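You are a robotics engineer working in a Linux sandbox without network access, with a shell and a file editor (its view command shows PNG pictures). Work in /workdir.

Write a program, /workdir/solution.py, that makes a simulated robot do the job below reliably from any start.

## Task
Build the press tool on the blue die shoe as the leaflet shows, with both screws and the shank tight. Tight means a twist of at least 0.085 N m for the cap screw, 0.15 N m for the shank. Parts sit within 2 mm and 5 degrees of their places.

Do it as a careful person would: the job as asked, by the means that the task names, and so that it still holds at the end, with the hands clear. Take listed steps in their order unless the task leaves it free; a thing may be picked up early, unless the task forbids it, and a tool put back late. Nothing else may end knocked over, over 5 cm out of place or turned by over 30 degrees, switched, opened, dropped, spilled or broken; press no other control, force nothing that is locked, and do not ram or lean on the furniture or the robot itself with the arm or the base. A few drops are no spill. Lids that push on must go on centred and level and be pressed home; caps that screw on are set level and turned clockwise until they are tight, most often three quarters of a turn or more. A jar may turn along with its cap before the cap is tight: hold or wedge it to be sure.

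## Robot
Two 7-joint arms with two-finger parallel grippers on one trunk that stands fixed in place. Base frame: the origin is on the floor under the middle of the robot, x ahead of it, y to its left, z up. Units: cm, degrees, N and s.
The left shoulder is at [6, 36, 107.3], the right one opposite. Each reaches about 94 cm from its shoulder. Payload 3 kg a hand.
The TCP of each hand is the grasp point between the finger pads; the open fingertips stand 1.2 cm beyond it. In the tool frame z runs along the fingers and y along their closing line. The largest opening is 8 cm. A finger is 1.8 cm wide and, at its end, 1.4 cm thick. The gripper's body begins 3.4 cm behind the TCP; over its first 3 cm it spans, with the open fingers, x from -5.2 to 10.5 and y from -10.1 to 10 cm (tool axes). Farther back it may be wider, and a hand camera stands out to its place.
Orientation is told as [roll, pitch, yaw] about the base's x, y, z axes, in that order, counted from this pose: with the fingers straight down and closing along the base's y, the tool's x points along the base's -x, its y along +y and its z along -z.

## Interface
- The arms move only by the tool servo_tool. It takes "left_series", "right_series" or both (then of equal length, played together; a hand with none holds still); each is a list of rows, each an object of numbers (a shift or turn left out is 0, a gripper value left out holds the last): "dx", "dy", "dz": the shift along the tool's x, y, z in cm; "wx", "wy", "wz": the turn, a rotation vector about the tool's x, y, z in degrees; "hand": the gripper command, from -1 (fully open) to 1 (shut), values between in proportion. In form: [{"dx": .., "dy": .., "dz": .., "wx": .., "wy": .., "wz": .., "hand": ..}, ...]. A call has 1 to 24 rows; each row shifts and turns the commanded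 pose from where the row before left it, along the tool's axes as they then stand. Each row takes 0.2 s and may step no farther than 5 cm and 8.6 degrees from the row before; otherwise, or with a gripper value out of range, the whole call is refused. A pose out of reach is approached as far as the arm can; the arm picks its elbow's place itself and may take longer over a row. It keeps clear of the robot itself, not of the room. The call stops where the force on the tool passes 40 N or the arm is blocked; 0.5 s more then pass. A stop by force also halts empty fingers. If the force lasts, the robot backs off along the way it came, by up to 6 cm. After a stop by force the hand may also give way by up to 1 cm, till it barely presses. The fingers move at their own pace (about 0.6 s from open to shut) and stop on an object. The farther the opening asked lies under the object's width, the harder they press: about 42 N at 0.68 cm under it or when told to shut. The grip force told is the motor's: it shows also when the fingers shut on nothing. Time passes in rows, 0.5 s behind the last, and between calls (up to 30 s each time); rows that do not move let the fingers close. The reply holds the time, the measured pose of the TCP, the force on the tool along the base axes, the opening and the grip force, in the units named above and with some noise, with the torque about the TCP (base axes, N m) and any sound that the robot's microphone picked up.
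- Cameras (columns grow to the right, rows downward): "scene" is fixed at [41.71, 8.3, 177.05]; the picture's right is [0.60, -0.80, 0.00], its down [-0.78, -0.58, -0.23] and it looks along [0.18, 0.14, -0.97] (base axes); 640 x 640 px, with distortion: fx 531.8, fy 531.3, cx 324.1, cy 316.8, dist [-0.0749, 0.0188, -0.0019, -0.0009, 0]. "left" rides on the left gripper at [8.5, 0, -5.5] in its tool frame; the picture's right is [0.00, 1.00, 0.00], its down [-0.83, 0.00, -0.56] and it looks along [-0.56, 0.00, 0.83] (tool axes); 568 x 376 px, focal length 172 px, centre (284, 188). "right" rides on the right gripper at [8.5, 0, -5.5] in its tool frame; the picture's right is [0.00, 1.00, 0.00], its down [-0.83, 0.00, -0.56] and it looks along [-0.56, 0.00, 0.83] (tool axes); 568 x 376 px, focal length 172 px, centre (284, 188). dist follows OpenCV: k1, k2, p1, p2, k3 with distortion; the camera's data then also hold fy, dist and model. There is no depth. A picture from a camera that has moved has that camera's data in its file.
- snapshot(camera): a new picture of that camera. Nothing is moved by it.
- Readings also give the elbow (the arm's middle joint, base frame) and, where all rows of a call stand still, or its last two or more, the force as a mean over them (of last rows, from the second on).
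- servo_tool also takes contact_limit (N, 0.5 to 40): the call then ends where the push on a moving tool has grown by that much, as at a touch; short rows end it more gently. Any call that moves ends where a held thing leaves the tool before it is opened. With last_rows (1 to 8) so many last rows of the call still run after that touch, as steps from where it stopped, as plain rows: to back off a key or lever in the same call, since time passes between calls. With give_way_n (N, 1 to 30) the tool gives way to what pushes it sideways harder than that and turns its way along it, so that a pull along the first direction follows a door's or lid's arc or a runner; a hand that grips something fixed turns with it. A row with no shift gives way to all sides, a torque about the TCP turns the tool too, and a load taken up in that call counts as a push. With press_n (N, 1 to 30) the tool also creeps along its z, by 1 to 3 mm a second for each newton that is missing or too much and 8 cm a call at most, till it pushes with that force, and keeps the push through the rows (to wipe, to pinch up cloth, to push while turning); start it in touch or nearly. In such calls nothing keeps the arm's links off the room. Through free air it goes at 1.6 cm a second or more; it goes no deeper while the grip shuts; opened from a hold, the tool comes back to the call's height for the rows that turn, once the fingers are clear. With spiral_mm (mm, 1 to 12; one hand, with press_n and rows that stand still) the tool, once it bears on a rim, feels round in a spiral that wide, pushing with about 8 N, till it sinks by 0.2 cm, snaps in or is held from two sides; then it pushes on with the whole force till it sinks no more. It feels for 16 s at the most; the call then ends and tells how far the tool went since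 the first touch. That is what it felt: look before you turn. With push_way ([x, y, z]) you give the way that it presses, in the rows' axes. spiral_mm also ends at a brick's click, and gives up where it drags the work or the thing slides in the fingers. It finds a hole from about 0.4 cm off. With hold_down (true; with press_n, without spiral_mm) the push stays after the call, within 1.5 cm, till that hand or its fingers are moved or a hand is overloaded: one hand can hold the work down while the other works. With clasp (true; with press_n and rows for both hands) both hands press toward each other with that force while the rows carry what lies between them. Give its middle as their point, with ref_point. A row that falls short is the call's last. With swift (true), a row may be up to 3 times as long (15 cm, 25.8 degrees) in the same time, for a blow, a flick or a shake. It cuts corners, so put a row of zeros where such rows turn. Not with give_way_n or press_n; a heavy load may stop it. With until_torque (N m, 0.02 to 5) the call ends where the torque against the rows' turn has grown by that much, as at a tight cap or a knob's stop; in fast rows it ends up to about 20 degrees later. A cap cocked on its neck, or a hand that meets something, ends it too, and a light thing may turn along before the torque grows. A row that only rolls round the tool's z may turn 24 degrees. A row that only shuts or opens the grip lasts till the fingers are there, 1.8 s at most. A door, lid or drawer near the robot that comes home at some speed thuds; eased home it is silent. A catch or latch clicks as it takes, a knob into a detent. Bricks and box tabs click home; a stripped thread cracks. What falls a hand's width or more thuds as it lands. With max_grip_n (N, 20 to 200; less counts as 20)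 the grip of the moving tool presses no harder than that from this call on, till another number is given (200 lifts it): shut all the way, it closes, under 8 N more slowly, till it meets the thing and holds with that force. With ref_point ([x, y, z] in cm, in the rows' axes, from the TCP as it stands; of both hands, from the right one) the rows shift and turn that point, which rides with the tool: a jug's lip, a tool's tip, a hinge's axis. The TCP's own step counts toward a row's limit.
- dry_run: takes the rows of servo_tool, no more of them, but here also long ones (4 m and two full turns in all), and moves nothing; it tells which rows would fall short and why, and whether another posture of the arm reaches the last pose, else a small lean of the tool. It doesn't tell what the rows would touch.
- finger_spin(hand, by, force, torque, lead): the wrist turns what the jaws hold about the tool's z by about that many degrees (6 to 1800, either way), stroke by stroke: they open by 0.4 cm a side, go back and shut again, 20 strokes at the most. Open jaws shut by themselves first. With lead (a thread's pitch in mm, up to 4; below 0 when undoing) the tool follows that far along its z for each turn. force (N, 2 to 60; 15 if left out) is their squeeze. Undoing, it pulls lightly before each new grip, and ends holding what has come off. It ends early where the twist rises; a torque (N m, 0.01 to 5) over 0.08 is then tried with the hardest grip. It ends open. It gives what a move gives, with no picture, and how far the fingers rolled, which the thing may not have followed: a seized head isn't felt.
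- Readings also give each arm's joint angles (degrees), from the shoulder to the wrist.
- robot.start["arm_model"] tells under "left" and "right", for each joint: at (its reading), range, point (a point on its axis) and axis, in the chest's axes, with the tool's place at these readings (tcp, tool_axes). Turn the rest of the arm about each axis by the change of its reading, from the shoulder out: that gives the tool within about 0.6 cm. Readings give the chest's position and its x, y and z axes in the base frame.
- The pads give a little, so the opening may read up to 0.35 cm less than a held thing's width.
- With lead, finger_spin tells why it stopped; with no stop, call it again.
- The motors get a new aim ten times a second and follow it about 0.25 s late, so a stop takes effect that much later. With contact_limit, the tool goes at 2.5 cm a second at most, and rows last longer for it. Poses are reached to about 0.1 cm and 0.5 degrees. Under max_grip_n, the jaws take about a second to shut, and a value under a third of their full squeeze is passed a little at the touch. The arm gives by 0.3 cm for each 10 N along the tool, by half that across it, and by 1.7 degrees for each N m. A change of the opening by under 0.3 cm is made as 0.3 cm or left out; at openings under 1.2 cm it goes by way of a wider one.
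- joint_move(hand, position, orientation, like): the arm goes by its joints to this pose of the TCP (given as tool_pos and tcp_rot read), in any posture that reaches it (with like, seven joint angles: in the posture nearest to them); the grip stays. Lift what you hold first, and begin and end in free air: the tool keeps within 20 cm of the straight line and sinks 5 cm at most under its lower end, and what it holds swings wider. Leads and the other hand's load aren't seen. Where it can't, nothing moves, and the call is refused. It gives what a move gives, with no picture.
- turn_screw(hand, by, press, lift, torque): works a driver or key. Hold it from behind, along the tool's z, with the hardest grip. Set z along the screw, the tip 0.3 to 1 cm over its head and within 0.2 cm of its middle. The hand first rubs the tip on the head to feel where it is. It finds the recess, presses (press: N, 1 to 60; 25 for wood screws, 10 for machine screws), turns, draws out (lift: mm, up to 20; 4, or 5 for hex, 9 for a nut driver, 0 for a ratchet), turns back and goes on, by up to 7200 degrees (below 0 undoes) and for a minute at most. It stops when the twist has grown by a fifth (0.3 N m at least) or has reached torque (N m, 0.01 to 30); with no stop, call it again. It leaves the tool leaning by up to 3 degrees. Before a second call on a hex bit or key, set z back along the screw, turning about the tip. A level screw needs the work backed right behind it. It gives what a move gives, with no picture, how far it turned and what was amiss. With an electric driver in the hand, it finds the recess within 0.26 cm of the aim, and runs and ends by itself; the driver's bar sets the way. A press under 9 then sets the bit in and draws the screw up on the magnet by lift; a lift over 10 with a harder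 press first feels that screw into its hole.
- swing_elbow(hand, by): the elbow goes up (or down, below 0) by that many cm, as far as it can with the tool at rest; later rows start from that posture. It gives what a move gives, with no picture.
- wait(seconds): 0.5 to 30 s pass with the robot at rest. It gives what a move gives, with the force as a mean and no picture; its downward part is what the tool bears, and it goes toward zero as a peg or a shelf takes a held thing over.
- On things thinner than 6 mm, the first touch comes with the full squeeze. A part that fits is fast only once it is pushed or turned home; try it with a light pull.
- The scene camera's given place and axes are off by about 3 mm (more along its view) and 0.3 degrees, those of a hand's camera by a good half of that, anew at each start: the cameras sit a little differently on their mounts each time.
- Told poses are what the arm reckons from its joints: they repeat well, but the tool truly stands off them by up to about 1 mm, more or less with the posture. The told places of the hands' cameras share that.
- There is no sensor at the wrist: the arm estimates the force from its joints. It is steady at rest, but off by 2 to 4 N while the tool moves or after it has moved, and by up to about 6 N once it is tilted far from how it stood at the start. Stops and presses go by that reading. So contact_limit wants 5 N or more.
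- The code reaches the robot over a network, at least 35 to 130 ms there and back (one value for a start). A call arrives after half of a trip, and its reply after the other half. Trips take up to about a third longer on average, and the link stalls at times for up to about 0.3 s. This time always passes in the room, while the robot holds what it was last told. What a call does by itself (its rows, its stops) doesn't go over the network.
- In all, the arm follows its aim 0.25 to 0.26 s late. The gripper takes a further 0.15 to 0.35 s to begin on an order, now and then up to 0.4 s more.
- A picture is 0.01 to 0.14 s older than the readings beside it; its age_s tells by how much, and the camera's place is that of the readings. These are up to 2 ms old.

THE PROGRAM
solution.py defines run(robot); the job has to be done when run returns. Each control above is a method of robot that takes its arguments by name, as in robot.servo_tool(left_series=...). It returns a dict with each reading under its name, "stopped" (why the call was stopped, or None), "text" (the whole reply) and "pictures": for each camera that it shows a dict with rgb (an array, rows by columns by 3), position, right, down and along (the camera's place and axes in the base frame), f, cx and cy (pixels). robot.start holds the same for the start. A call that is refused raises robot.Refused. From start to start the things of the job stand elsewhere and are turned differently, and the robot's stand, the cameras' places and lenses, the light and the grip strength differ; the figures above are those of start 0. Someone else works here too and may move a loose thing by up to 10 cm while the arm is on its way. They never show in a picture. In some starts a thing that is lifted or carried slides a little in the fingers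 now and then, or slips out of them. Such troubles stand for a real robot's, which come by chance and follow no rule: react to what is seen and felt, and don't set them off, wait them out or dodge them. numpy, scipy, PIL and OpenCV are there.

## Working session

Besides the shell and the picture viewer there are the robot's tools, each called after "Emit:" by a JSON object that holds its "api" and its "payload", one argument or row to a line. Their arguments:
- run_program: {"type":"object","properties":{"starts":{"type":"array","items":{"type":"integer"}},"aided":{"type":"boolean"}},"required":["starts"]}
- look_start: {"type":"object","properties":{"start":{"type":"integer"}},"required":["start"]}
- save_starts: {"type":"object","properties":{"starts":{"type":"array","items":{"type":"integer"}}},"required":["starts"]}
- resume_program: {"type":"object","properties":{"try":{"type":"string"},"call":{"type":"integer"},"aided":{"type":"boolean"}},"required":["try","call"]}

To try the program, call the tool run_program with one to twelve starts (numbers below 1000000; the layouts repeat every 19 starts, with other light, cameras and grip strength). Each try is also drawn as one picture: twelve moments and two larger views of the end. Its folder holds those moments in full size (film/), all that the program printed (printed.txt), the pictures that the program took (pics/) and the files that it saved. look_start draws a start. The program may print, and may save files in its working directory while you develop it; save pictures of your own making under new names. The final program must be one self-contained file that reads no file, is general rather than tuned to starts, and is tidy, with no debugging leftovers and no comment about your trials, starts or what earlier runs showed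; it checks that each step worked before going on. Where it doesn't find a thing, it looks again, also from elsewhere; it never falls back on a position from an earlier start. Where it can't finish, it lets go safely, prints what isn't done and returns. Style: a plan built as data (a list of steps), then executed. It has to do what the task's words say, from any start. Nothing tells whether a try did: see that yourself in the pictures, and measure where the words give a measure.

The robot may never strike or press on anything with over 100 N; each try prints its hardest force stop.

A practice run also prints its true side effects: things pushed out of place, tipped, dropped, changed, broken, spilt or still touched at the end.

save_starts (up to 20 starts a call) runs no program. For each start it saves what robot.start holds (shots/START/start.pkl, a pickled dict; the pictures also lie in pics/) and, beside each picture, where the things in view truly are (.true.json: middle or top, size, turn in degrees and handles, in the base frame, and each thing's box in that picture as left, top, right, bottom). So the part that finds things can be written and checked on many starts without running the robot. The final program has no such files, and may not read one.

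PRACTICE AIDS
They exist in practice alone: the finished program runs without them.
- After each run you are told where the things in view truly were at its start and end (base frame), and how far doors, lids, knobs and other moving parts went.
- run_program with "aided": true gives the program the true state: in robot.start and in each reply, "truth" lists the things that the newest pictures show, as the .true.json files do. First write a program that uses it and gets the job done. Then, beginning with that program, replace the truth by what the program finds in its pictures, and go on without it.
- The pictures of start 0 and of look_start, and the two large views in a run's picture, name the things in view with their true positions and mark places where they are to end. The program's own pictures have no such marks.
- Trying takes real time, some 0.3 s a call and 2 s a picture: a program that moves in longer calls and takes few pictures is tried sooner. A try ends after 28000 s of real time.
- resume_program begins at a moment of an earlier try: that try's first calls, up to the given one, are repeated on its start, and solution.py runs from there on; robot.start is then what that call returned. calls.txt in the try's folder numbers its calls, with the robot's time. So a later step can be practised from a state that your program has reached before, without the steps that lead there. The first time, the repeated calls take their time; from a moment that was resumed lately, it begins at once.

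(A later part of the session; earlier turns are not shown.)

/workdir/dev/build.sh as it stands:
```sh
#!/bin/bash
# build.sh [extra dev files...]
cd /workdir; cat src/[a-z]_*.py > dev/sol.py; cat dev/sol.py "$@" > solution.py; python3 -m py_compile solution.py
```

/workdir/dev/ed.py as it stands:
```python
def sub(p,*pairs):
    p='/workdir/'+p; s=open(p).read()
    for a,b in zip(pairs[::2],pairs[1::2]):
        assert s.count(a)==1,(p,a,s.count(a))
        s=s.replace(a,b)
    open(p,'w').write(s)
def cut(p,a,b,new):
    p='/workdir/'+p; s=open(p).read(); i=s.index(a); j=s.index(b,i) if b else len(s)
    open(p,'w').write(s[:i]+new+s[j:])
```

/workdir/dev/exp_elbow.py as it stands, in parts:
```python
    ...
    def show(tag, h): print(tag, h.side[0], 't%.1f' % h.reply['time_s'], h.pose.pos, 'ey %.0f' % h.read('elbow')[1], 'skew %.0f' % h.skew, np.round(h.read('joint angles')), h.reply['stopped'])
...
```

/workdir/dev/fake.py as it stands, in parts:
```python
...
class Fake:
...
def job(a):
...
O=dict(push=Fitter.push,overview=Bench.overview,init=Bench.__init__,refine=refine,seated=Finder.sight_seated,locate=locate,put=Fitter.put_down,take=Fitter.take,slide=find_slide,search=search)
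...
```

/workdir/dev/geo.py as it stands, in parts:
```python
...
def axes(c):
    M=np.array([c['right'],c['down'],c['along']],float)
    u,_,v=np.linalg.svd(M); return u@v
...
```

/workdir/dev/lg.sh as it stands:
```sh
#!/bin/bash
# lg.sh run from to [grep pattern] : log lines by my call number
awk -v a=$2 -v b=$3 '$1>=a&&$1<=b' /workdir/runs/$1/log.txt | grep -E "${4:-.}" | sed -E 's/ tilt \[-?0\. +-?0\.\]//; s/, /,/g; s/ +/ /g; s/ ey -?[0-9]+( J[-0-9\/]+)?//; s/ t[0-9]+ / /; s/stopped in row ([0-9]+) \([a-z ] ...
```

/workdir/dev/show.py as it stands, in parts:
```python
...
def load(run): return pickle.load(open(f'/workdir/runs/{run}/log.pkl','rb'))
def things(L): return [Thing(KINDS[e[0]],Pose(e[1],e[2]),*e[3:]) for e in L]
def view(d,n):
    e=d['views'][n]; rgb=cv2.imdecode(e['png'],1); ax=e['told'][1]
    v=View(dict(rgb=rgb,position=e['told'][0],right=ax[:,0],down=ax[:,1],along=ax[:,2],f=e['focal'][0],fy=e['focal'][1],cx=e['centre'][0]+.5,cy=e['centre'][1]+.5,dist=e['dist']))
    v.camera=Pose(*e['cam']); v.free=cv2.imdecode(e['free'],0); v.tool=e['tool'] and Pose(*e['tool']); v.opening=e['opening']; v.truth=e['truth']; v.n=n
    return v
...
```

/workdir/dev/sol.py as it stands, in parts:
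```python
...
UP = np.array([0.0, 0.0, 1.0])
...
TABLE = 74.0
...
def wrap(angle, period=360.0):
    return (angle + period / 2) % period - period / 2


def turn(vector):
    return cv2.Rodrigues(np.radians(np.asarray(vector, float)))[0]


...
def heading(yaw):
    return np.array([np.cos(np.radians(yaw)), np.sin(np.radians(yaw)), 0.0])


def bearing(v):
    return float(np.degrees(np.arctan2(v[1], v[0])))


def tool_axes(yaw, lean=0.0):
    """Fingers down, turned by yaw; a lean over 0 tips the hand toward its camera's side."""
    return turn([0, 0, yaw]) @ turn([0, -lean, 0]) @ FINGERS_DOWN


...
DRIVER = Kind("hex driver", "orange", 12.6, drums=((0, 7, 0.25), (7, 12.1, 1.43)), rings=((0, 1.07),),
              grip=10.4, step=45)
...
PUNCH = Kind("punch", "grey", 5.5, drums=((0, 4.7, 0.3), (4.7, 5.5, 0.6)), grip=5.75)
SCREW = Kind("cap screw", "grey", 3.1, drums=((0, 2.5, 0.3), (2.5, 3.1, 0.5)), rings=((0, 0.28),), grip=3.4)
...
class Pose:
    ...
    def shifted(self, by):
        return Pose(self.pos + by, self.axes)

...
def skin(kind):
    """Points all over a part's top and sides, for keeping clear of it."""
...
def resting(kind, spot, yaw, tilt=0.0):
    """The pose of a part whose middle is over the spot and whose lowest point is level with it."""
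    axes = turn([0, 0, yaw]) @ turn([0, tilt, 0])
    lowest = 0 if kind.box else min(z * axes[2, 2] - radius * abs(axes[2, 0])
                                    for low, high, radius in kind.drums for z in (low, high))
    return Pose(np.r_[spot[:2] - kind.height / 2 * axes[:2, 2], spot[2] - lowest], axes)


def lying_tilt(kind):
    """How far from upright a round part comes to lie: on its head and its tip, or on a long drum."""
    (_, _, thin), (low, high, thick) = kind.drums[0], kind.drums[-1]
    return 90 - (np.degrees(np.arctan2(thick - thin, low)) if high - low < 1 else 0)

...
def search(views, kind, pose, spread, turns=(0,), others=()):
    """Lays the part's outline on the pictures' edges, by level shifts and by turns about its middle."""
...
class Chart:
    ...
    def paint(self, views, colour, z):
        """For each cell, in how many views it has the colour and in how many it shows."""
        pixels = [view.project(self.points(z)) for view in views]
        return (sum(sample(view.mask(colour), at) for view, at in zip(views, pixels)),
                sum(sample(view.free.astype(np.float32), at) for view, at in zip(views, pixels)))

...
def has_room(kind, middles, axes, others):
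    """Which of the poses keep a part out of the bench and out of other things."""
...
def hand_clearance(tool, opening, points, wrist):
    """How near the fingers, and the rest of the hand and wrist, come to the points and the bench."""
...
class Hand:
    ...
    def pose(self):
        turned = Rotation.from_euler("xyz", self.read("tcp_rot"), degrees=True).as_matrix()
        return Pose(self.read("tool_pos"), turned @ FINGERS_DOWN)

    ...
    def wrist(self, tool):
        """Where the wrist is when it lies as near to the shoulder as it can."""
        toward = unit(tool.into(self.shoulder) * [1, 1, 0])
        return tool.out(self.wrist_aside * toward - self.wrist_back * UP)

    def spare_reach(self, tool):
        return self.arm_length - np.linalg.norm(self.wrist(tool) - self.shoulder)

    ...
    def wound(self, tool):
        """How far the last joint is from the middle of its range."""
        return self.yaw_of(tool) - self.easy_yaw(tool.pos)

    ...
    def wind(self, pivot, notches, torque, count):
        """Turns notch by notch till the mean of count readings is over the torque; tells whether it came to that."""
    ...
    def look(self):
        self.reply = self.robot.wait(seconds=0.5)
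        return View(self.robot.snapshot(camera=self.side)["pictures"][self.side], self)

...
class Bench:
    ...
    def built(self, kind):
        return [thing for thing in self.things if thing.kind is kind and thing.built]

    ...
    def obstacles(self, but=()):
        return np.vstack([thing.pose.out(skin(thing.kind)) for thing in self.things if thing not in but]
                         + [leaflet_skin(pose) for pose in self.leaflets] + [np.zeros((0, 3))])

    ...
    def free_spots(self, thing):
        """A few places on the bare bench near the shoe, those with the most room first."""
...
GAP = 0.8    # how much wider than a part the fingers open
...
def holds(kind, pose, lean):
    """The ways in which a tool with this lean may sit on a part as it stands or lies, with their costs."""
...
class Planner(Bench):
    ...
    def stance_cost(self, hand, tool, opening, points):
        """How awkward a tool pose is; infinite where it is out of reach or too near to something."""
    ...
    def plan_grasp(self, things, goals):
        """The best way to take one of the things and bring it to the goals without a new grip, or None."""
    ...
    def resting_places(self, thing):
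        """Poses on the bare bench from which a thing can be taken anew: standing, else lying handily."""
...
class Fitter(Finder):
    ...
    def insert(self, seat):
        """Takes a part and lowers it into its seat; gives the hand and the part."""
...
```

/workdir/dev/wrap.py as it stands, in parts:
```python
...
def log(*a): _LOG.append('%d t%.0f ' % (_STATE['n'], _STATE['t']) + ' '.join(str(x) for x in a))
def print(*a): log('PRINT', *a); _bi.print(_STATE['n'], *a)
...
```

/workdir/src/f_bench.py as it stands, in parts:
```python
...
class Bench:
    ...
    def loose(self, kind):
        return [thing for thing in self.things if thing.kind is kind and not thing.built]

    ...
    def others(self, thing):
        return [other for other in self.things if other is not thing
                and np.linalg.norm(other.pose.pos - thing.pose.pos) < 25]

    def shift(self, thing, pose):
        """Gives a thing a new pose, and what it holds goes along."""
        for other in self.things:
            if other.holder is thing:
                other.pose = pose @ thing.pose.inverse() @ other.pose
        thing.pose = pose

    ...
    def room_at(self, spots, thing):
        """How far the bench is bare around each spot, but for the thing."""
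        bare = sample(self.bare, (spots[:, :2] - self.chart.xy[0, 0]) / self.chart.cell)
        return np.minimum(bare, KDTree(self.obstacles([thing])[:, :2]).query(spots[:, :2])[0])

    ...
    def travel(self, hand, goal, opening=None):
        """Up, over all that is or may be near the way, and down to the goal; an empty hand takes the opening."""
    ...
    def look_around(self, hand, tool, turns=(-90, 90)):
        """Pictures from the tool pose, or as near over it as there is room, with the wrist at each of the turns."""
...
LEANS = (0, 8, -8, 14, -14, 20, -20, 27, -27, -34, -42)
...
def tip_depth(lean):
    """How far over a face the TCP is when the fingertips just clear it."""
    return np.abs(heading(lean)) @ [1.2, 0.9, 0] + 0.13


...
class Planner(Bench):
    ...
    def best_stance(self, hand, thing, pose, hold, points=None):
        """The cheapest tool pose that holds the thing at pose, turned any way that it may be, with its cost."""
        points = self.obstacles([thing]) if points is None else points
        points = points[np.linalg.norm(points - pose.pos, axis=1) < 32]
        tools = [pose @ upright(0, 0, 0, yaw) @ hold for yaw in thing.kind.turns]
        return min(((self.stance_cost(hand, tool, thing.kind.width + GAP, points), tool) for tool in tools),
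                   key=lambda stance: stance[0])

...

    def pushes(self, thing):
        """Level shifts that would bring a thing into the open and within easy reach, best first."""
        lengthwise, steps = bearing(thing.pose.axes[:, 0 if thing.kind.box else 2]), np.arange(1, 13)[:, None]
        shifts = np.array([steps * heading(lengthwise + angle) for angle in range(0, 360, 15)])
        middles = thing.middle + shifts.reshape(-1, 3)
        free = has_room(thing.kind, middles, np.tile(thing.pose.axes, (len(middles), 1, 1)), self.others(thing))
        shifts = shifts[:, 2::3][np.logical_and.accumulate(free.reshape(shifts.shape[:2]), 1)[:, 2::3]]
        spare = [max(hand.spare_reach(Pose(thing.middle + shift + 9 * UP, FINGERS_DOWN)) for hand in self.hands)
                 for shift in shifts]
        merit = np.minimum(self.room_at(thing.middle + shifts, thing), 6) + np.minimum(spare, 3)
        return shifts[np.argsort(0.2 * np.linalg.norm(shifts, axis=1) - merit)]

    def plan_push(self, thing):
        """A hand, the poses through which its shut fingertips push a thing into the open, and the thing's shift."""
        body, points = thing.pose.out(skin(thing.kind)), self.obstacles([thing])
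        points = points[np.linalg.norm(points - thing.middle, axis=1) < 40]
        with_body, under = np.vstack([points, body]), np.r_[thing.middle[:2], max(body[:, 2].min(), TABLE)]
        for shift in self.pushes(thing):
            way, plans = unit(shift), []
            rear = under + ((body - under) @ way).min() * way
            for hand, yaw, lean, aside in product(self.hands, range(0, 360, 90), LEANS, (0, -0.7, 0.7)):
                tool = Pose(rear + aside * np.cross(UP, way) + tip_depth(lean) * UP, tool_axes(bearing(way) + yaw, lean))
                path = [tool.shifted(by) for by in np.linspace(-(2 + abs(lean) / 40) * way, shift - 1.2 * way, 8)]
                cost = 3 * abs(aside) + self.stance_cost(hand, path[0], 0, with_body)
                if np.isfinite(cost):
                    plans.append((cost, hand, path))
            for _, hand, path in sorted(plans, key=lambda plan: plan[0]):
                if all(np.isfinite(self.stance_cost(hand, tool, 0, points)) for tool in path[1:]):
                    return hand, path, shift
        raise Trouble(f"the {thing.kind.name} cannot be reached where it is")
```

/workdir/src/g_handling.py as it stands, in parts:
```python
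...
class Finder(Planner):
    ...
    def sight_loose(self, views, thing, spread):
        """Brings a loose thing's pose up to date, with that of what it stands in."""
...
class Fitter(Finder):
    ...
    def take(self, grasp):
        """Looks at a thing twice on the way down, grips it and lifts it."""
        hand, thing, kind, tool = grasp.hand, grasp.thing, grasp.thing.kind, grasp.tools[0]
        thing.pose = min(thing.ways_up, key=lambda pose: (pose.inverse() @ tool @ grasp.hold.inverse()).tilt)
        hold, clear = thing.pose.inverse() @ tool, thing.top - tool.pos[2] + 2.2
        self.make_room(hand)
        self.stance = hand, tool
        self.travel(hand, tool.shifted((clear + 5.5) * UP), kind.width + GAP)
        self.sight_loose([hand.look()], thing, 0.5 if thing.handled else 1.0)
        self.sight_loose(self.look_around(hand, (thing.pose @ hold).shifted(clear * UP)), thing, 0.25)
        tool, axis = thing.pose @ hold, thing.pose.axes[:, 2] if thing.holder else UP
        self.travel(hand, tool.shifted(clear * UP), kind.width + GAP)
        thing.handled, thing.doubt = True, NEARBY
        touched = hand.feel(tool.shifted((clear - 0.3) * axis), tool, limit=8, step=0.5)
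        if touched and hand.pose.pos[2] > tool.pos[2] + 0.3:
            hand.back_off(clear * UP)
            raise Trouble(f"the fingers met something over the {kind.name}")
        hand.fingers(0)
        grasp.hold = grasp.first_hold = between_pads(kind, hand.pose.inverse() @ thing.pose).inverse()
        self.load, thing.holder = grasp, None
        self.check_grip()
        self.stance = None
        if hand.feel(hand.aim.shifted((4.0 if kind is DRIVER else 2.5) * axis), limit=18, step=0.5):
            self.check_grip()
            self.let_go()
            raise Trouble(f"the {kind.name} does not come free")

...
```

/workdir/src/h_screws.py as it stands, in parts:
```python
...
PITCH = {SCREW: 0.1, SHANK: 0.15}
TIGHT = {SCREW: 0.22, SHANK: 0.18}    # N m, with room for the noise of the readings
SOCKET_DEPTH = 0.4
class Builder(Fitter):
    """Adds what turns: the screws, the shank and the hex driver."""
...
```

```bash
cd /workdir; cat /tmp/f2.txt /tmp/f3.txt | grep -v " ok \|^Not done" | cut -c1-140; cat /tmp/f[23].txt | awk '/^layout/{d+=$5; p+=$7; f+=($3=="FAIL")} END{print d" drops",p" pushes",f" fails"}'; cat > dev/t_shank.py <<'E'
import glob,re,sys
import numpy as np
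np.set_printoptions(precision=2, suppress=True, linewidth=220)
for f in sorted(glob.glob('/workdir/runs/%s/log.txt'%sys.argv[1])):
    on=False; idle=[]; wind=[]; out=[]
    for l in open(f):
        if 'STEP' in l: on=sys.argv[2] in l
        m=re.search(r'Tz (\S+) w (\S+) (\S+)',l)
        if on and m and 'twist<idle' in l or on and m and 'twist<<listcomp' in l: idle.append(float(m[1]))
        elif on and m and 'twist<wind' in l: wind.append(float(m[1])); grip=m[3]
        elif wind: print(f.split('/')[-2][9:],'grip',grip,'idle %.2f'%np.mean(idle),np.round(100*(np.array(wind)-np.mean(idle))).astype(int)); idle=[]; wind=[]
E
python3 dev/t_shank.py '02[36]_*' 'tighten the shank'
```

```text
layout 1 FAIL drops 2 pushes 25 calls 598 49s
  DROP cap screw at [69.4 16.8 74. ] tilt 85
  push cap screw to [72.2 15.8 74.4] left lean 0
  push cap screw to [71.1 13.  74.4] left lean 0
  push cap screw to [70.1 10.2 74.4] left lean 0
  push cap screw to [71.1 13.  74.4] left lean 20
put in the right cap screw: no grip is found for the cap screw
  push cap screw to [70.1 10.2 74.4] left lean 20
layout 6 FAIL drops 6 pushes 24 calls 560 94s
  DROP punch at [ 67.4 -13.   74. ] tilt 86
  push punch to [ 70.3 -21.5  74.5] right lean 27
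  push punch to [ 71.7 -18.8  74.5] right lean 0
  push punch to [ 72.6 -21.6  74.5] right lean 14
  push punch to [ 75.3 -22.9  74.5] right lean 0
put in the right punch: no grip is found for the punch
  push punch to [ 78.  -24.2  74.5] right lean 20
  push punch to [ 80.3 -26.2  74.5] right lean 0
  push punch to [ 80.9 -23.3  74.5] right lean 8
  push punch to [ 80.3 -26.2  74.5] right lean 20
layout 8 FAIL drops 4 pushes 21 calls 672 126s
  DROP hex driver at [57.1 16.5 74. ] tilt 90
  push hex driver to [56.3 13.6 75.4] left lean 0
  push hex driver to [54.8  7.8 75.4] right lean 14
  push hex driver to [55.6 10.7 75.4] left lean 8
  push hex driver to [54.8  7.8 75.4] right lean 8
tighten the left cap screw: the hex driver is not in its stand
  push hex driver to [55.6 10.7 75.4] right lean 8
  push hex driver to [54.8  7.8 75.4] left lean 8
  push hex driver to [54.8  7.8 75.4] left lean 14
layout 11 FAIL drops 6 pushes 25 calls 663 56s
  DROP cap screw at [75.9 -0.7 74. ] tilt 85
  push cap screw to [76.3  2.3 74.4] right lean 0
  push cap screw to [76.8  5.3 74.4] right lean 8
  push cap screw to [78.   8.  74.4] left lean 0
  push cap screw to [76.8  5.3 74.4] left lean 8
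put in the right cap screw: no grip is found for the cap screw
  push cap screw to [78.   8.  74.4] left lean 8
layout 14 FAIL drops 2 pushes 1 calls 178 76s
  DROP die bush at [81.4 12.6 74. ] tilt 90
put in the left die bush: the die bush cannot be reached where it is
layout 18 FAIL drops 2 pushes 0 calls 291 93s
  DROP punch at [77.7 -7.7 74. ] tilt 86
put in the right punch: the punch cannot be reached where it is
layout 0 FAIL drops 4 pushes 24 calls 509 59s
  DROP die spring at [71.6  0.9 74. ] tilt 90
  push die spring to [75.2 12.4 75.1] left lean 8
  push die spring to [76.6  9.7 75.1] left lean 14
  push die spring to [78.   7.  75.1] left lean 14
  push die spring to [77.1  4.2 75.1] left lean 8
put in the right die spring: no grip is found for the die spring
  push die spring to [77.2  7.2 75.1] right lean 20
  push die spring to [77.1  4.2 75.1] left lean 20
  push die spring to [77.2  7.2 75.1] left lean 20
  push die spring to [77.1  4.2 75.1] right lean 27
layout 4 FAIL drops 1 pushes 24 calls 478 67s
  DROP punch at [57.8 -9.5 74. ] tilt 86
  push punch to [56.3 -6.9 74.5] left lean 42
  push punch to [54.7 -4.4 74.5] left lean 42
  push punch to [54.6 -1.4 74.5] right lean 0
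  push punch to [54.7 -4.4 74.5] left lean 8
put in the left punch: no grip is found for the punch
  push punch to [54.6 -1.4 74.5] left lean 0
  push punch to [54.7 -4.4 74.5] right lean 8
  push punch to [54.6 -1.4 74.5] right lean 20
  push punch to [54.6 -1.4 74.5] left lean 20
  push punch to [54.6 -1.4 74.5] left lean 27
  push punch to [54.6 -1.4 74.5] right lean 27
layout 10 FAIL drops 5 pushes 0 calls 440 88s
  DROP cap screw at [ 76.3 -14.2  74. ] tilt 85
put in the right cap screw: the cap screw cannot be reached where it is
layout 11 FAIL drops 3 pushes 0 calls 301 123s
  DROP punch at [71.3  0.7 74. ] tilt 86
put in the right punch: the punch cannot be reached where it is
layout 13 FAIL drops 4 pushes 24 calls 789 38s
  DROP hex driver at [68.6  0.  74. ] tilt 90
  push hex driver to [66.1 -5.4 75.4] left lean 27
  push hex driver to [63.3 -6.5 75.4] right lean 27
  push hex driver to [66.1 -5.4 75.4] left lean 0
  push hex driver to [63.3 -6.5 75.4] left lean 27
tighten the left cap screw: the hex driver is not in its stand
  push hex driver to [66.1 -5.4 75.4] right lean 0
  push hex driver to [66.1 -5.4 75.4] right lean 20
  push hex driver to [66.1 -5.4 75.4] left lean 20
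layout 16 FAIL drops 2 pushes 0 calls 265 76s
  DROP punch at [68.9 13.8 74. ] tilt 86
put in the left punch: the punch cannot be reached where it is
layout 18 FAIL drops 4 pushes 20 calls 705 23s
  DROP hex driver at [ 79.6 -21.9  74. ] tilt 90
  push hex driver to [ 81.3 -19.4  75.4] right lean 0
  push hex driver to [ 80.7 -16.4  75.4] right lean 0
tighten the left cap screw: the hex driver is not in its stand
  push hex driver to [ 80.7 -16.4  75.4] right lean 8
101 drops 203 pushes 13 fails
19 grip 23.8 idle 0.05 [18 19 14 25 16 43 38 29]
20 grip 28.6 idle 0.11 [33 36 17 23 39 37 16 34]
21 grip 35.4 idle -0.11 [15 37 35 30 28 59 46 37]
22 grip 20.5 idle 0.01 [ 5 25 32 30 21 15 11  6]
24 grip 21.5 idle -0.16 [18 24 24 40 47 34  6 34]
25 grip 35.9 idle -0.05 [52 50 29 41 63 28 19 46]
27 grip 34.2 idle -0.02 [31 34 34 42 38 22 24 25]
31 grip 30.5 idle -0.07 [29 11 11 37 31  7  8 22]
32 grip 25.4 idle 0.09 [23  6 31 25  5 10 38 38]
33 grip 40.9 idle -0.22 [20 49 64 32 17 55 36 26]
23 grip 43.8 idle 0.06 [ 1 43 31 31 24 39 28 14]
26 grip 41.1 idle 0.19 [28 27 57 30 26 44 39 41]
28 grip 22.9 idle -0.01 [ 3 30 17  3  4 16  7 16  2 27  7 14 18 16 22  9 20  9  4  0]
28 grip 23.1 idle -0.01 [ -8  22  11  14   6  25  25  12   5  17  16   8  18  11 -15   0  20  16  12  -2]
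28 grip 22.6 idle -0.06 [15 36 17  2  9 22 33 21]
29 grip 31.1 idle 0.11 [16 36 46 26 12 34 29 31]
30 grip 27.8 idle -0.10 [48 29 14 37 29 41 19 44]
34 grip 26.1 idle 0.11 [14 23 30 30 38 41 22 14]
35 grip 41.2 idle -0.03 [46 57 27 24 50 52 37 22]
36 grip 35.0 idle 0.14 [17 31 36 20 20 26 51 33]
37 grip 25.5 idle 0.14 [39 19 16  2 21 12  0  6 26 14  3 35 22 15  7 13 21 -1 39]
```

```bash
cd /workdir && cat > dev/t_shank2.py <<'E'
import sys,glob,re; sys.path.insert(0,'/workdir/dev')
from show import *
for r in sorted(glob.glob('/workdir/runs/'+sys.argv[1])):
    r=r.split('/')[-1]; d=load(r); S={s['name']:s['n'] for s in d['steps']}
    def yaws(a,b):
        out=[]
        for n in sorted(d['views']):
            if a<n<=b:
                T={t['name']:t for t in d['views'][n]['truth']}
                if 'shank' in T and 'clamp bridge' in T: out.append((int(wrap(T['shank']['yaw']-T['clamp bridge']['yaw'])),T['shank']['centre'][2]))
        return out
    a=yaws(S['run down the shank'],S['tighten the shank']); b=yaws(S['tighten the shank'],S['square up the tool']+8)
    grip=[re.search(r' w \S+ (\S+)',l)[1] for l in open('/workdir/runs/%s/log.txt'%r) if 'twist<wind' in l][-1]
    print(r,'grip',grip,'set',a[0],'run down',wrap(a[-1][0]-a[0][0]),'tight',[wrap(y-a[0][0]) for y,z in b])
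E
python3 dev/t_shank2.py '02[36]_*' | sort -k3 -n; W=150 dev/lg.sh 026_start28 783 822 | grep -v fit
```

```text
023_start22 grip 20.5 set (-32, 86.0) run down 0.0 tight [0.0, 0.0, 0.0]
023_start24 grip 21.5 set (-18, 86.0) run down 1.0 tight [1.0, 1.0, 1.0]
026_start28 grip 22.6 set (-7, 86.0) run down 0.0 tight [0.0, 0.0, 0.0, 0.0, 0.0]
023_start19 grip 23.8 set (-4, 86.0) run down 0.0 tight [0.0, 0.0, 0.0]
023_start32 grip 25.4 set (-8, 86.0) run down 0.0 tight [0.0, 0.0, 0.0]
026_start37 grip 25.5 set (-18, 86.0) run down 0.0 tight [0.0, 0.0, 0.0]
026_start34 grip 26.1 set (-18, 86.0) run down 0.0 tight [0.0, 0.0, 0.0]
026_start30 grip 27.8 set (2, 86.0) run down -1.0 tight [-1.0, 0.0, 0.0]
023_start20 grip 28.6 set (-27, 86.0) run down 0.0 tight [0.0, 0.0, 0.0]
023_start31 grip 30.5 set (-37, 86.0) run down 0.0 tight [0.0, -1.0, -1.0]
026_start29 grip 31.1 set (-53, 86.0) run down 1.0 tight [1.0, 1.0, 1.0]
023_start27 grip 34.2 set (-48, 86.0) run down 0.0 tight [0.0, 0.0, 0.0]
026_start36 grip 35.0 set (-37, 86.0) run down 0.0 tight [0.0, 0.0, 0.0]
023_start21 grip 35.4 set (12, 86.0) run down 1.0 tight [1.0, 1.0, 1.0]
023_start25 grip 35.9 set (-17, 86.0) run down -1.0 tight [-1.0, -1.0, -1.0]
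023_start33 grip 40.9 set (-28, 86.0) run down 1.0 tight [1.0, 1.0, 1.0]
026_start26 grip 41.1 set (-37, 86.0) run down 0.0 tight [0.0, 0.0, 0.0]
026_start35 grip 41.2 set (-4, 86.0) run down 1.0 tight [1.0, 0.0, 0.0]
026_start23 grip 43.8 set (3, 86.0) run down 0.0 tight [0.0, 0.0, 0.0]
783 run_down<attempt r [66.02,-12.9,86.76] [0.2,0.0,-143.8] F [-1.2,1.3,0.7] Tz -0.08 w 3.55 0.1 
784 run_down<attempt r [66.01,-12.92,86.62] [-0.1,0.0,-64.2] F [-1.2,1.0,0.8] Tz 0.02 w 2.46 22.7 
785 run_down<attempt r [66.05,-12.87,86.79] [0.0,0.1,-143.7] F [-1.1,-1.0,1.3] Tz -0.15 w 3.46 0.0 
786 run_down<attempt r [65.98,-12.8,86.62] [-0.2,-0.2,-63.9] F [-3.2,1.0,3.4] Tz 0.24 w 2.46 23.1 
787 run_down<attempt r [66.01,-12.81,86.73] [-0.1,0.1,-143.7] F [-0.7,0.0,-0.4] Tz 0.01 w 3.55 0.0 
788 back_off<run_down r [65.97,-12.89,90.71] [-0.1,0.1,-144.0] F [-0.7,0.0,-0.1] Tz -0.12 w 3.55 0.1 
789 move<travel r [65.99,-12.91,90.99] [-0.1,0.1,-144.0] F [-1.1,-0.3,0.0] Tz -0.14 w 3.55 0.1 
790 move<travel r [65.99,-12.9,90.98] [0.0,0.1,165.9] F [0.3,0.5,0.5] Tz -0.18 w 7.97 0.0 
793 look_around<sight_seated r [66.0,-12.84,90.98] [0.1,-0.3,-14.0] F [-1.0,0.6,0.7] Tz 0.07 w 7.97 0.0 
795 STEP tighten the shank
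796 move<travel r [66.01,-12.86,91.03] [0.1,0.0,176.3] F [-0.1,-0.7,0.0] Tz -0.11 w 3.49 0.1 
797 move<travel r [66.05,-12.86,90.68] [0.2,0.1,-144.1] F [0.5,0.7,0.0] Tz -0.1 w 3.49 0.0 
800 feel<straddle r contact=8 [66.0,-12.8,86.72] [0.2,0.1,-144.1] F [-1.0,0.5,1.3] Tz 0.05 w 3.49 0.2 
801 twist<idle_torque r [66.0,-12.85,86.7] [-0.3,0.0,-137.8] F [-0.2,0.9,0.2] Tz -0.06 w 3.49 0.1 
802 twist<idle_torque r [66.0,-12.84,86.7] [0.1,0.0,-132.1] F [-0.4,0.0,0.6] Tz -0.11 w 3.49 0.1 
803 twist<idle_torque r [66.0,-12.85,86.68] [0.0,0.0,-138.0] F [0.1,0.9,1.7] Tz -0.08 w 3.49 0.0 
804 twist<idle_torque r [66.02,-12.84,86.79] [0.0,0.0,-144.1] F [0.3,0.4,0.3] Tz 0.01 w 3.49 0.0 
805 twist<idle_torque r [66.01,-12.76,86.73] [0.0,0.1,-137.8] F [0.2,-0.2,-0.8] Tz -0.02 w 3.49 0.1 
806 twist<idle_torque r [66.01,-12.75,86.73] [0.0,0.0,-132.0] F [1.0,0.1,0.3] Tz 0.15 w 3.49 0.0 
807 twist<idle_torque r [66.01,-12.79,86.7] [0.0,0.0,-137.8] F [-1.1,0.6,0.7] Tz 0.01 w 3.49 0.1 
808 twist<idle_torque r [66.01,-12.81,86.68] [0.0,0.0,-143.9] F [-0.1,1.1,0.4] Tz -0.01 w 3.49 0.0 
809 fingers<tighten_by_hand r [66.02,-12.86,86.7] [0.0,0.0,-143.8] F [1.0,-1.4,0.5] Tz -0.01 w 2.5 23.0 
810 tighten_by_hand<attempt r [66.08,-12.83,86.83] [0.0,-0.1,56.1] F [0.1,-0.4,3.4] Tz -0.01 w 2.46 23.3 
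811 twist<wind r [66.04,-12.84,86.84] [-0.2,-0.3,50.0] F [1.7,0.9,2.2] Tz 0.02 w 2.43 22.8 
812 twist<wind r [66.05,-12.85,86.83] [-0.2,-0.3,44.3] F [1.8,-2.2,3.7] Tz 0.29 w 2.43 23.3 
813 twist<wind r [66.07,-12.85,86.81] [-0.1,-0.4,38.0] F [1.6,-0.1,2.4] Tz 0.16 w 2.46 22.8 
814 twist<wind r [66.07,-12.85,86.82] [-0.1,-0.2,32.1] F [1.3,-1.4,3.1] Tz 0.02 w 2.46 22.8 
815 twist<wind r [66.06,-12.88,86.82] [0.0,-0.1,25.9] F [2.9,-1.1,2.9] Tz 0.03 w 2.43 23.3 
816 twist<wind r [66.01,-12.89,86.81] [-0.1,-0.1,20.5] F [2.7,-1.9,2.8] Tz 0.15 w 2.46 23.0 
817 twist<wind r [66.03,-12.89,86.82] [0.0,0.0,14.2] F [1.7,-0.5,2.0] Tz 0.06 w 2.46 22.7 
818 twist<wind r [66.02,-12.89,86.82] [-0.1,0.0,8.1] F [1.0,-3.6,4.4] Tz 0.15 w 2.46 23.2 
819 twist<wind r [66.01,-12.9,86.83] [-0.1,0.0,2.2] F [1.6,-0.8,3.1] Tz 0.01 w 2.43 23.7 
820 twist<wind r [66.04,-12.9,86.82] [-0.1,-0.1,-3.5] F [2.6,-1.2,3.4] Tz 0.26 w 2.46 22.9 
821 twist<wind r [66.05,-12.9,86.82] [0.0,-0.2,-9.6] F [1.7,-3.2,4.0] Tz 0.06 w 2.46 22.7 
822 twist<wind r [66.03,-12.9,86.82] [0.0,-0.3,-16.0] F [1.3,-2.3,3.7] Tz 0.13 w 2.46 23.3 
```

```bash
cd /workdir && cat > /tmp/dbg.py <<'E'
import sys; sys.path.insert(0,'/workdir/dev')
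from fake import *
import fake
n=[0]
def push(b,t):
    n[0]+=1
    if n[0]<int(sys.argv[4]): return P(b,t)
    print('thing',t.kind.name,t.middle,t.pose.tilt,'axis',bearing(t.pose.axes[:,2]),'grasp',b.plan_grasp([t],[]) is not None,'spots',b.free_spots(t),'places',len(list(b.resting_places(t))))
    pts=b.obstacles([t])
    for h in b.hands:
        for c,hold in holds(t.kind,t.pose,0):
            tool=t.pose@hold; print(h.side,'wound %.0f'%h.wound(tool),'spare %.1f'%h.spare_reach(tool),hand_clearance(tool,t.kind.width+GAP,pts,h.wrist(tool)),b.stance_cost(h,tool,t.kind.width+GAP,pts))
    for p in b.resting_places(t): print('  place',p.pos,'axis %.0f'%bearing(p.axes[:,2]),'tilt %.0f'%p.tilt)
    sys.exit()
P=O['push']; O['push']=push
print(job((int(sys.argv[1]),float(sys.argv[2]),int(sys.argv[3]))))
E
python3 /tmp/dbg.py 1 0.1 2 4; python3 /tmp/dbg.py 18 0.12 3 4
```

```text
thing cap screw [71.1 13.  74.4] 85.42607874009916 axis -110.558810313369 grasp False spots [array([ 49.9, -16.6,  74. ]), array([47.9, -2.8, 74. ]), array([ 55.8, -20.6,  74. ]), array([71.6, -2.8, 74. ])] places 6
left wound -35 spare 10.7 (np.float64(2.936967523624762), np.float64(0.0)) inf
left wound 145 spare 10.7 (np.float64(2.9369675236247637), np.float64(0.0)) inf
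right wound 158 spare -0.6 (np.float64(2.936967523624762), np.float64(0.0)) inf
right wound -22 spare -0.6 (np.float64(2.9369675236247637), np.float64(0.0)) inf
  place [48.7 -4.1 74.3] axis 120 tilt 85
  place [48.7 -1.4 74.3] axis -120 tilt 85
  place [49.2 -2.  74.3] axis -150 tilt 85
  place [49.2 -3.6 74.3] axis 150 tilt 85
  place [ 51.2 -17.4  74.3] axis 150 tilt 85
  place [49.4 -2.8 74.3] axis 180 tilt 85
thing hex driver [ 81.3 -19.4  75.4] 90.0 axis -169.78696405738233 grasp False spots [array([57.8, -8.7, 74. ]), array([57.8, -0.8, 74. ]), array([ 57.8, -16.6,  74. ]), array([ 61.7, -22.6,  74. ])] places 6
left wound -76 spare -10.4 (np.float64(0.11161536054846688), np.float64(0.0)) inf
left wound 104 spare -10.4 (np.float64(0.11161536054846621), np.float64(0.0)) inf
right wound 123 spare 7.2 (np.float64(0.11161536054846688), np.float64(0.0)) inf
right wound -57 spare 7.2 (np.float64(0.11161536054846621), np.float64(0.0)) inf
  place [60.9  4.7 75.4] axis -120 tilt 90
  place [ 60.9 -14.2  75.4] axis 120 tilt 90
  place [ 60.9 -22.1  75.4] axis 120 tilt 90
  place [63.2 -5.6 75.4] axis -150 tilt 90
  place [63.2  2.3 75.4] axis -150 tilt 90
  place [ 63.2 -11.9  75.4] axis 150 tilt 90
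```

```bash
cd /workdir && python3 - <<'E'
import sys; sys.path.insert(0,'dev')
from ed import *
cut('src/f_bench.py','    def pushes(self, thing):','''        with_body''','''    def pushes(self, thing, points):
        """Level shifts that would bring a thing to where a hand takes it with ease, best first."""
        def cost_after(shift):
            pose = thing.pose.shifted(shift)
            return min(20, *[self.best_stance(hand, thing, pose, hold, points)[0]
                             for hand in self.hands for _, hold in holds(thing.kind, pose, 0)])

        lengthwise, steps = bearing(thing.pose.axes[:, 0 if thing.kind.box else 2]), np.arange(1, 16)[:, None]
        shifts = np.array([steps * heading(lengthwise + angle) for angle in range(0, 360, 15)])
        middles = thing.middle + shifts.reshape(-1, 3)
        free = has_room(thing.kind, middles, np.tile(thing.pose.axes, (len(middles), 1, 1)), self.others(thing))
        shifts = shifts[:, 2::3][np.logical_and.accumulate(free.reshape(shifts.shape[:2]), 1)[:, 2::3]]
        room = np.minimum(self.room_at(thing.middle + shifts, thing), 6)
        return shifts[np.argsort([cost_after(shift) + 0.2 * np.linalg.norm(shift) for shift in shifts] - room)]

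    def plan_push(self, thing):
        """A hand, the poses through which its shut fingertips push a thing into the open, and the thing's shift."""
        body, points = thing.pose.out(skin(thing.kind)), self.obstacles([thing])
        points = points[np.linalg.norm(points - thing.middle, axis=1) < 40]
''')
sub('src/f_bench.py','self.pushes(thing):','self.pushes(thing, points):')
sub('src/h_screws.py','SHANK: 0.18}','SHANK: 0.16}')
sub('src/g_handling.py','''        self.sight_loose(self.look_around(hand, (thing.pose @ hold).shifted(clear * UP)), thing, 0.25)
        tool, axis = thing.pose @ hold, thing.pose.axes[:, 2] if thing.holder else UP
        self.travel(hand, tool.shifted(clear * UP), kind.width + GAP)
''','''        around = self.look_around(hand, (thing.pose @ hold).shifted(clear * UP))
        self.travel(hand, (thing.pose @ hold).shifted(clear * UP), kind.width + GAP)
        for views in ([hand.look()], around):
            self.sight_loose(views, thing, 0.25)
        tool, axis = thing.pose @ hold, thing.pose.axes[:, 2] if thing.holder else UP
''','"""Looks at a thing twice on the way down, grips it and lifts it."""','"""Looks at a thing from several sides, grips it and lifts it."""')
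E
dev/build.sh dev/wrap.py
cat > dev/t_push.py <<'E'
# coverage map: where can a lying small part be gripped / pushed with the stack built
import sys; sys.path.insert(0,'/workdir/dev')
from fake import *
def setup(run,step):
    d=show.load(run); s=[s for s in d['steps'] if s['name']==step][0]
    R=Fake(int(run.split('start')[1])%19,0,0); b=Builder(R); R.b=b; b.things=show.things(s['things']); b.shoe=b.things[0]; b.leaflets=[Pose(*p) for p in s['leaflets']]
    vs=[show.view(d,n) for n in sorted(d['views'])[1:5]]
    g=(b.chart.paint(vs,'green',TABLE)[0]>.5).astype(np.uint8); b.bare=cv2.distanceTransform(cv2.medianBlur(g,5),cv2.DIST_L2,3)*b.chart.cell; b.wall=b.shoe.pose.pos[1]-61.5
    return b
if __name__=='__main__':
  for run,step,k,xy,yaw in (('026_start30','put in the right punch',PUNCH,(71.3,.7),85),('026_start37','put in the right punch',PUNCH,(77.7,-7.7),60),('026_start29','put in the right cap screw',SCREW,(76.3,-14.2),70),('026_start35','put in the left punch',PUNCH,(68.9,13.8),0)):
    b=setup(run,step); t=b.loose(k)[0]; t.pose=resting(k,np.r_[xy,TABLE],yaw,lying_tilt(k)); pts=b.obstacles([t]); pts=pts[np.linalg.norm(pts-t.middle,axis=1)<35]
    print(run,k.name)
    for dx in (0,.7,1.2):
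      F=[]
      for h,y,lean,side in product(b.hands,range(0,360,15),LEANS,(0,-12,12,-24,24)):
        tool=Pose(np.r_[xy,TABLE+tip_depth(lean)+abs(side)*.025]+[dx,0,0],tool_axes(y,lean)@turn([side,0,0])); c=b.stance_cost(h,tool,0,pts)
        if np.isfinite(c): F.append((round(c),h.side[0],y,lean,side))
      print('  ',dx,len(F),sorted(F)[:4],[f for f in sorted(F) if f[4]==0][:4])
E
python3 dev/t_push.py
```

```text
026_start30 punch
   0 1 [(18, 'r', 345, -27, -12)] []
   0.7 3 [(10, 'l', 165, 14, -24), (11, 'r', 195, 14, 24), (13, 'l', 180, 20, -12)] []
   1.2 12 [(8, 'l', 180, 14, -12), (8, 'r', 180, 14, 12), (9, 'l', 195, 20, -12), (9, 'r', 165, 20, 12)] []
026_start37 punch
   0 2 [(12, 'r', 180, 14, 24), (14, 'r', 195, 8, 24)] []
   0.7 5 [(8, 'r', 165, 8, 12), (9, 'r', 180, 8, 12), (9, 'r', 180, 8, 24), (10, 'r', 195, 0, 24)] []
   1.2 9 [(5, 'r', 180, 0, 0), (6, 'r', 165, 0, 0), (6, 'r', 165, 8, 12), (6, 'r', 195, 0, 0)] [(5, 'r', 180, 0, 0), (6, 'r', 165, 0, 0), (6, 'r', 195, 0, 0)]
026_start29 cap screw
   0 2 [(13, 'r', 15, -8, -24), (15, 'r', 15, -14, -24)] []
   0.7 10 [(8, 'r', 15, -8, -24), (13, 'r', 15, -14, -24), (13, 'r', 120, 27, 0), (13, 'r', 150, 27, 12)] [(13, 'r', 120, 27, 0), (14, 'r', 135, 20, 0), (16, 'r', 135, 27, 0), (16, 'r', 300, -34, 0)]
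   1.2 12 [(7, 'r', 135, 20, 0), (8, 'r', 15, -8, -24), (8, 'r', 135, 14, 0), (9, 'r', 15, 0, -24)] [(7, 'r', 135, 20, 0), (8, 'r', 135, 14, 0), (9, 'r', 120, 27, 0), (12, 'r', 300, -34, 0)]
026_start35 punch
   0 0 [] []
   0.7 1 [(16, 'l', 270, 20, 24)] []
   1.2 3 [(14, 'l', 315, 8, 24), (15, 'l', 300, 8, 24), (16, 'l', 285, 20, 24)] []
```

```bash
cd /workdir
cat > dev/inject.py <<'E'

# ===== practice only: lets go of some parts on the way, to exercise the recovery =====
_CHANCE = {'guide pillar': .15, 'die bush': .1, 'die spring': .15, 'stripper plate': .4, 'punch plate': .4, 'punch': .3, 'clamp bridge': .4, 'cap screw': .2, 'hex driver': .6, 'shank': .6}
class _Butter:
    def __init__(s, r):
        s._r = r; s.start = r.start; s.Refused = r.Refused; s.left = {}
        s.rng = np.random.default_rng(int(abs(r.start['left_tool_pos'][0] * 1000)))
    def __getattr__(s, name): return getattr(s._r, name)
    def servo_tool(s, **k):
        b = _STATE['b']; load = b and b.load; key = load and load.hand.side + '_series'
        if load and key in k and any(f.name == 'glide' for f in _tb.extract_stack()):
            name = _STEPS[-1]['name'] if load.thing.kind is not DRIVER else 'driver'
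            if name not in s.left: s.left[name] = int(s.rng.integers(2, 45)) if s.rng.random() < _CHANCE[load.thing.kind.name] else -1
            n, rows = s.left[name], k[key]; s.left[name] -= len(rows)
            if 0 <= n < len(rows):
                n = min(n, 20); opened = {'hand': 1 - (load.thing.kind.width + 0.5) / 4}
                s._r.servo_tool(**{key: rows[:n] + [{**r, **opened} for r in (rows[n:] + [{'dx': 0}] * 3)[:3]]})
                _STATE['n'] += 1
                o = dict(s._r.servo_tool(**{key: [{'hand': 1}] * 2})); o['stopped'] = 'DROP'; return o
        return s._r.servo_tool(**k)
_run2 = run
def run(robot): _run2(_Butter(robot))
_print = print
def print(*a): _print(*[str(x).replace('put in the ', '').replace('arm did not get there: ', '') for x in a])
E
dev/build.sh dev/wrap.py dev/inject.py && python3 dev/fake.py 0,14 0 0 q && (python3 dev/fake.py all 0.1 2 q > /tmp/f2.txt; python3 dev/fake.py all 0.12 3 q > /tmp/f3.txt) > /dev/null 2>&1 &
sleep 60; echo
```

```text
layout 0 ok drops 0 pushes 0 calls 497 7s
layout 14 ok drops 0 pushes 0 calls 540 9s
```

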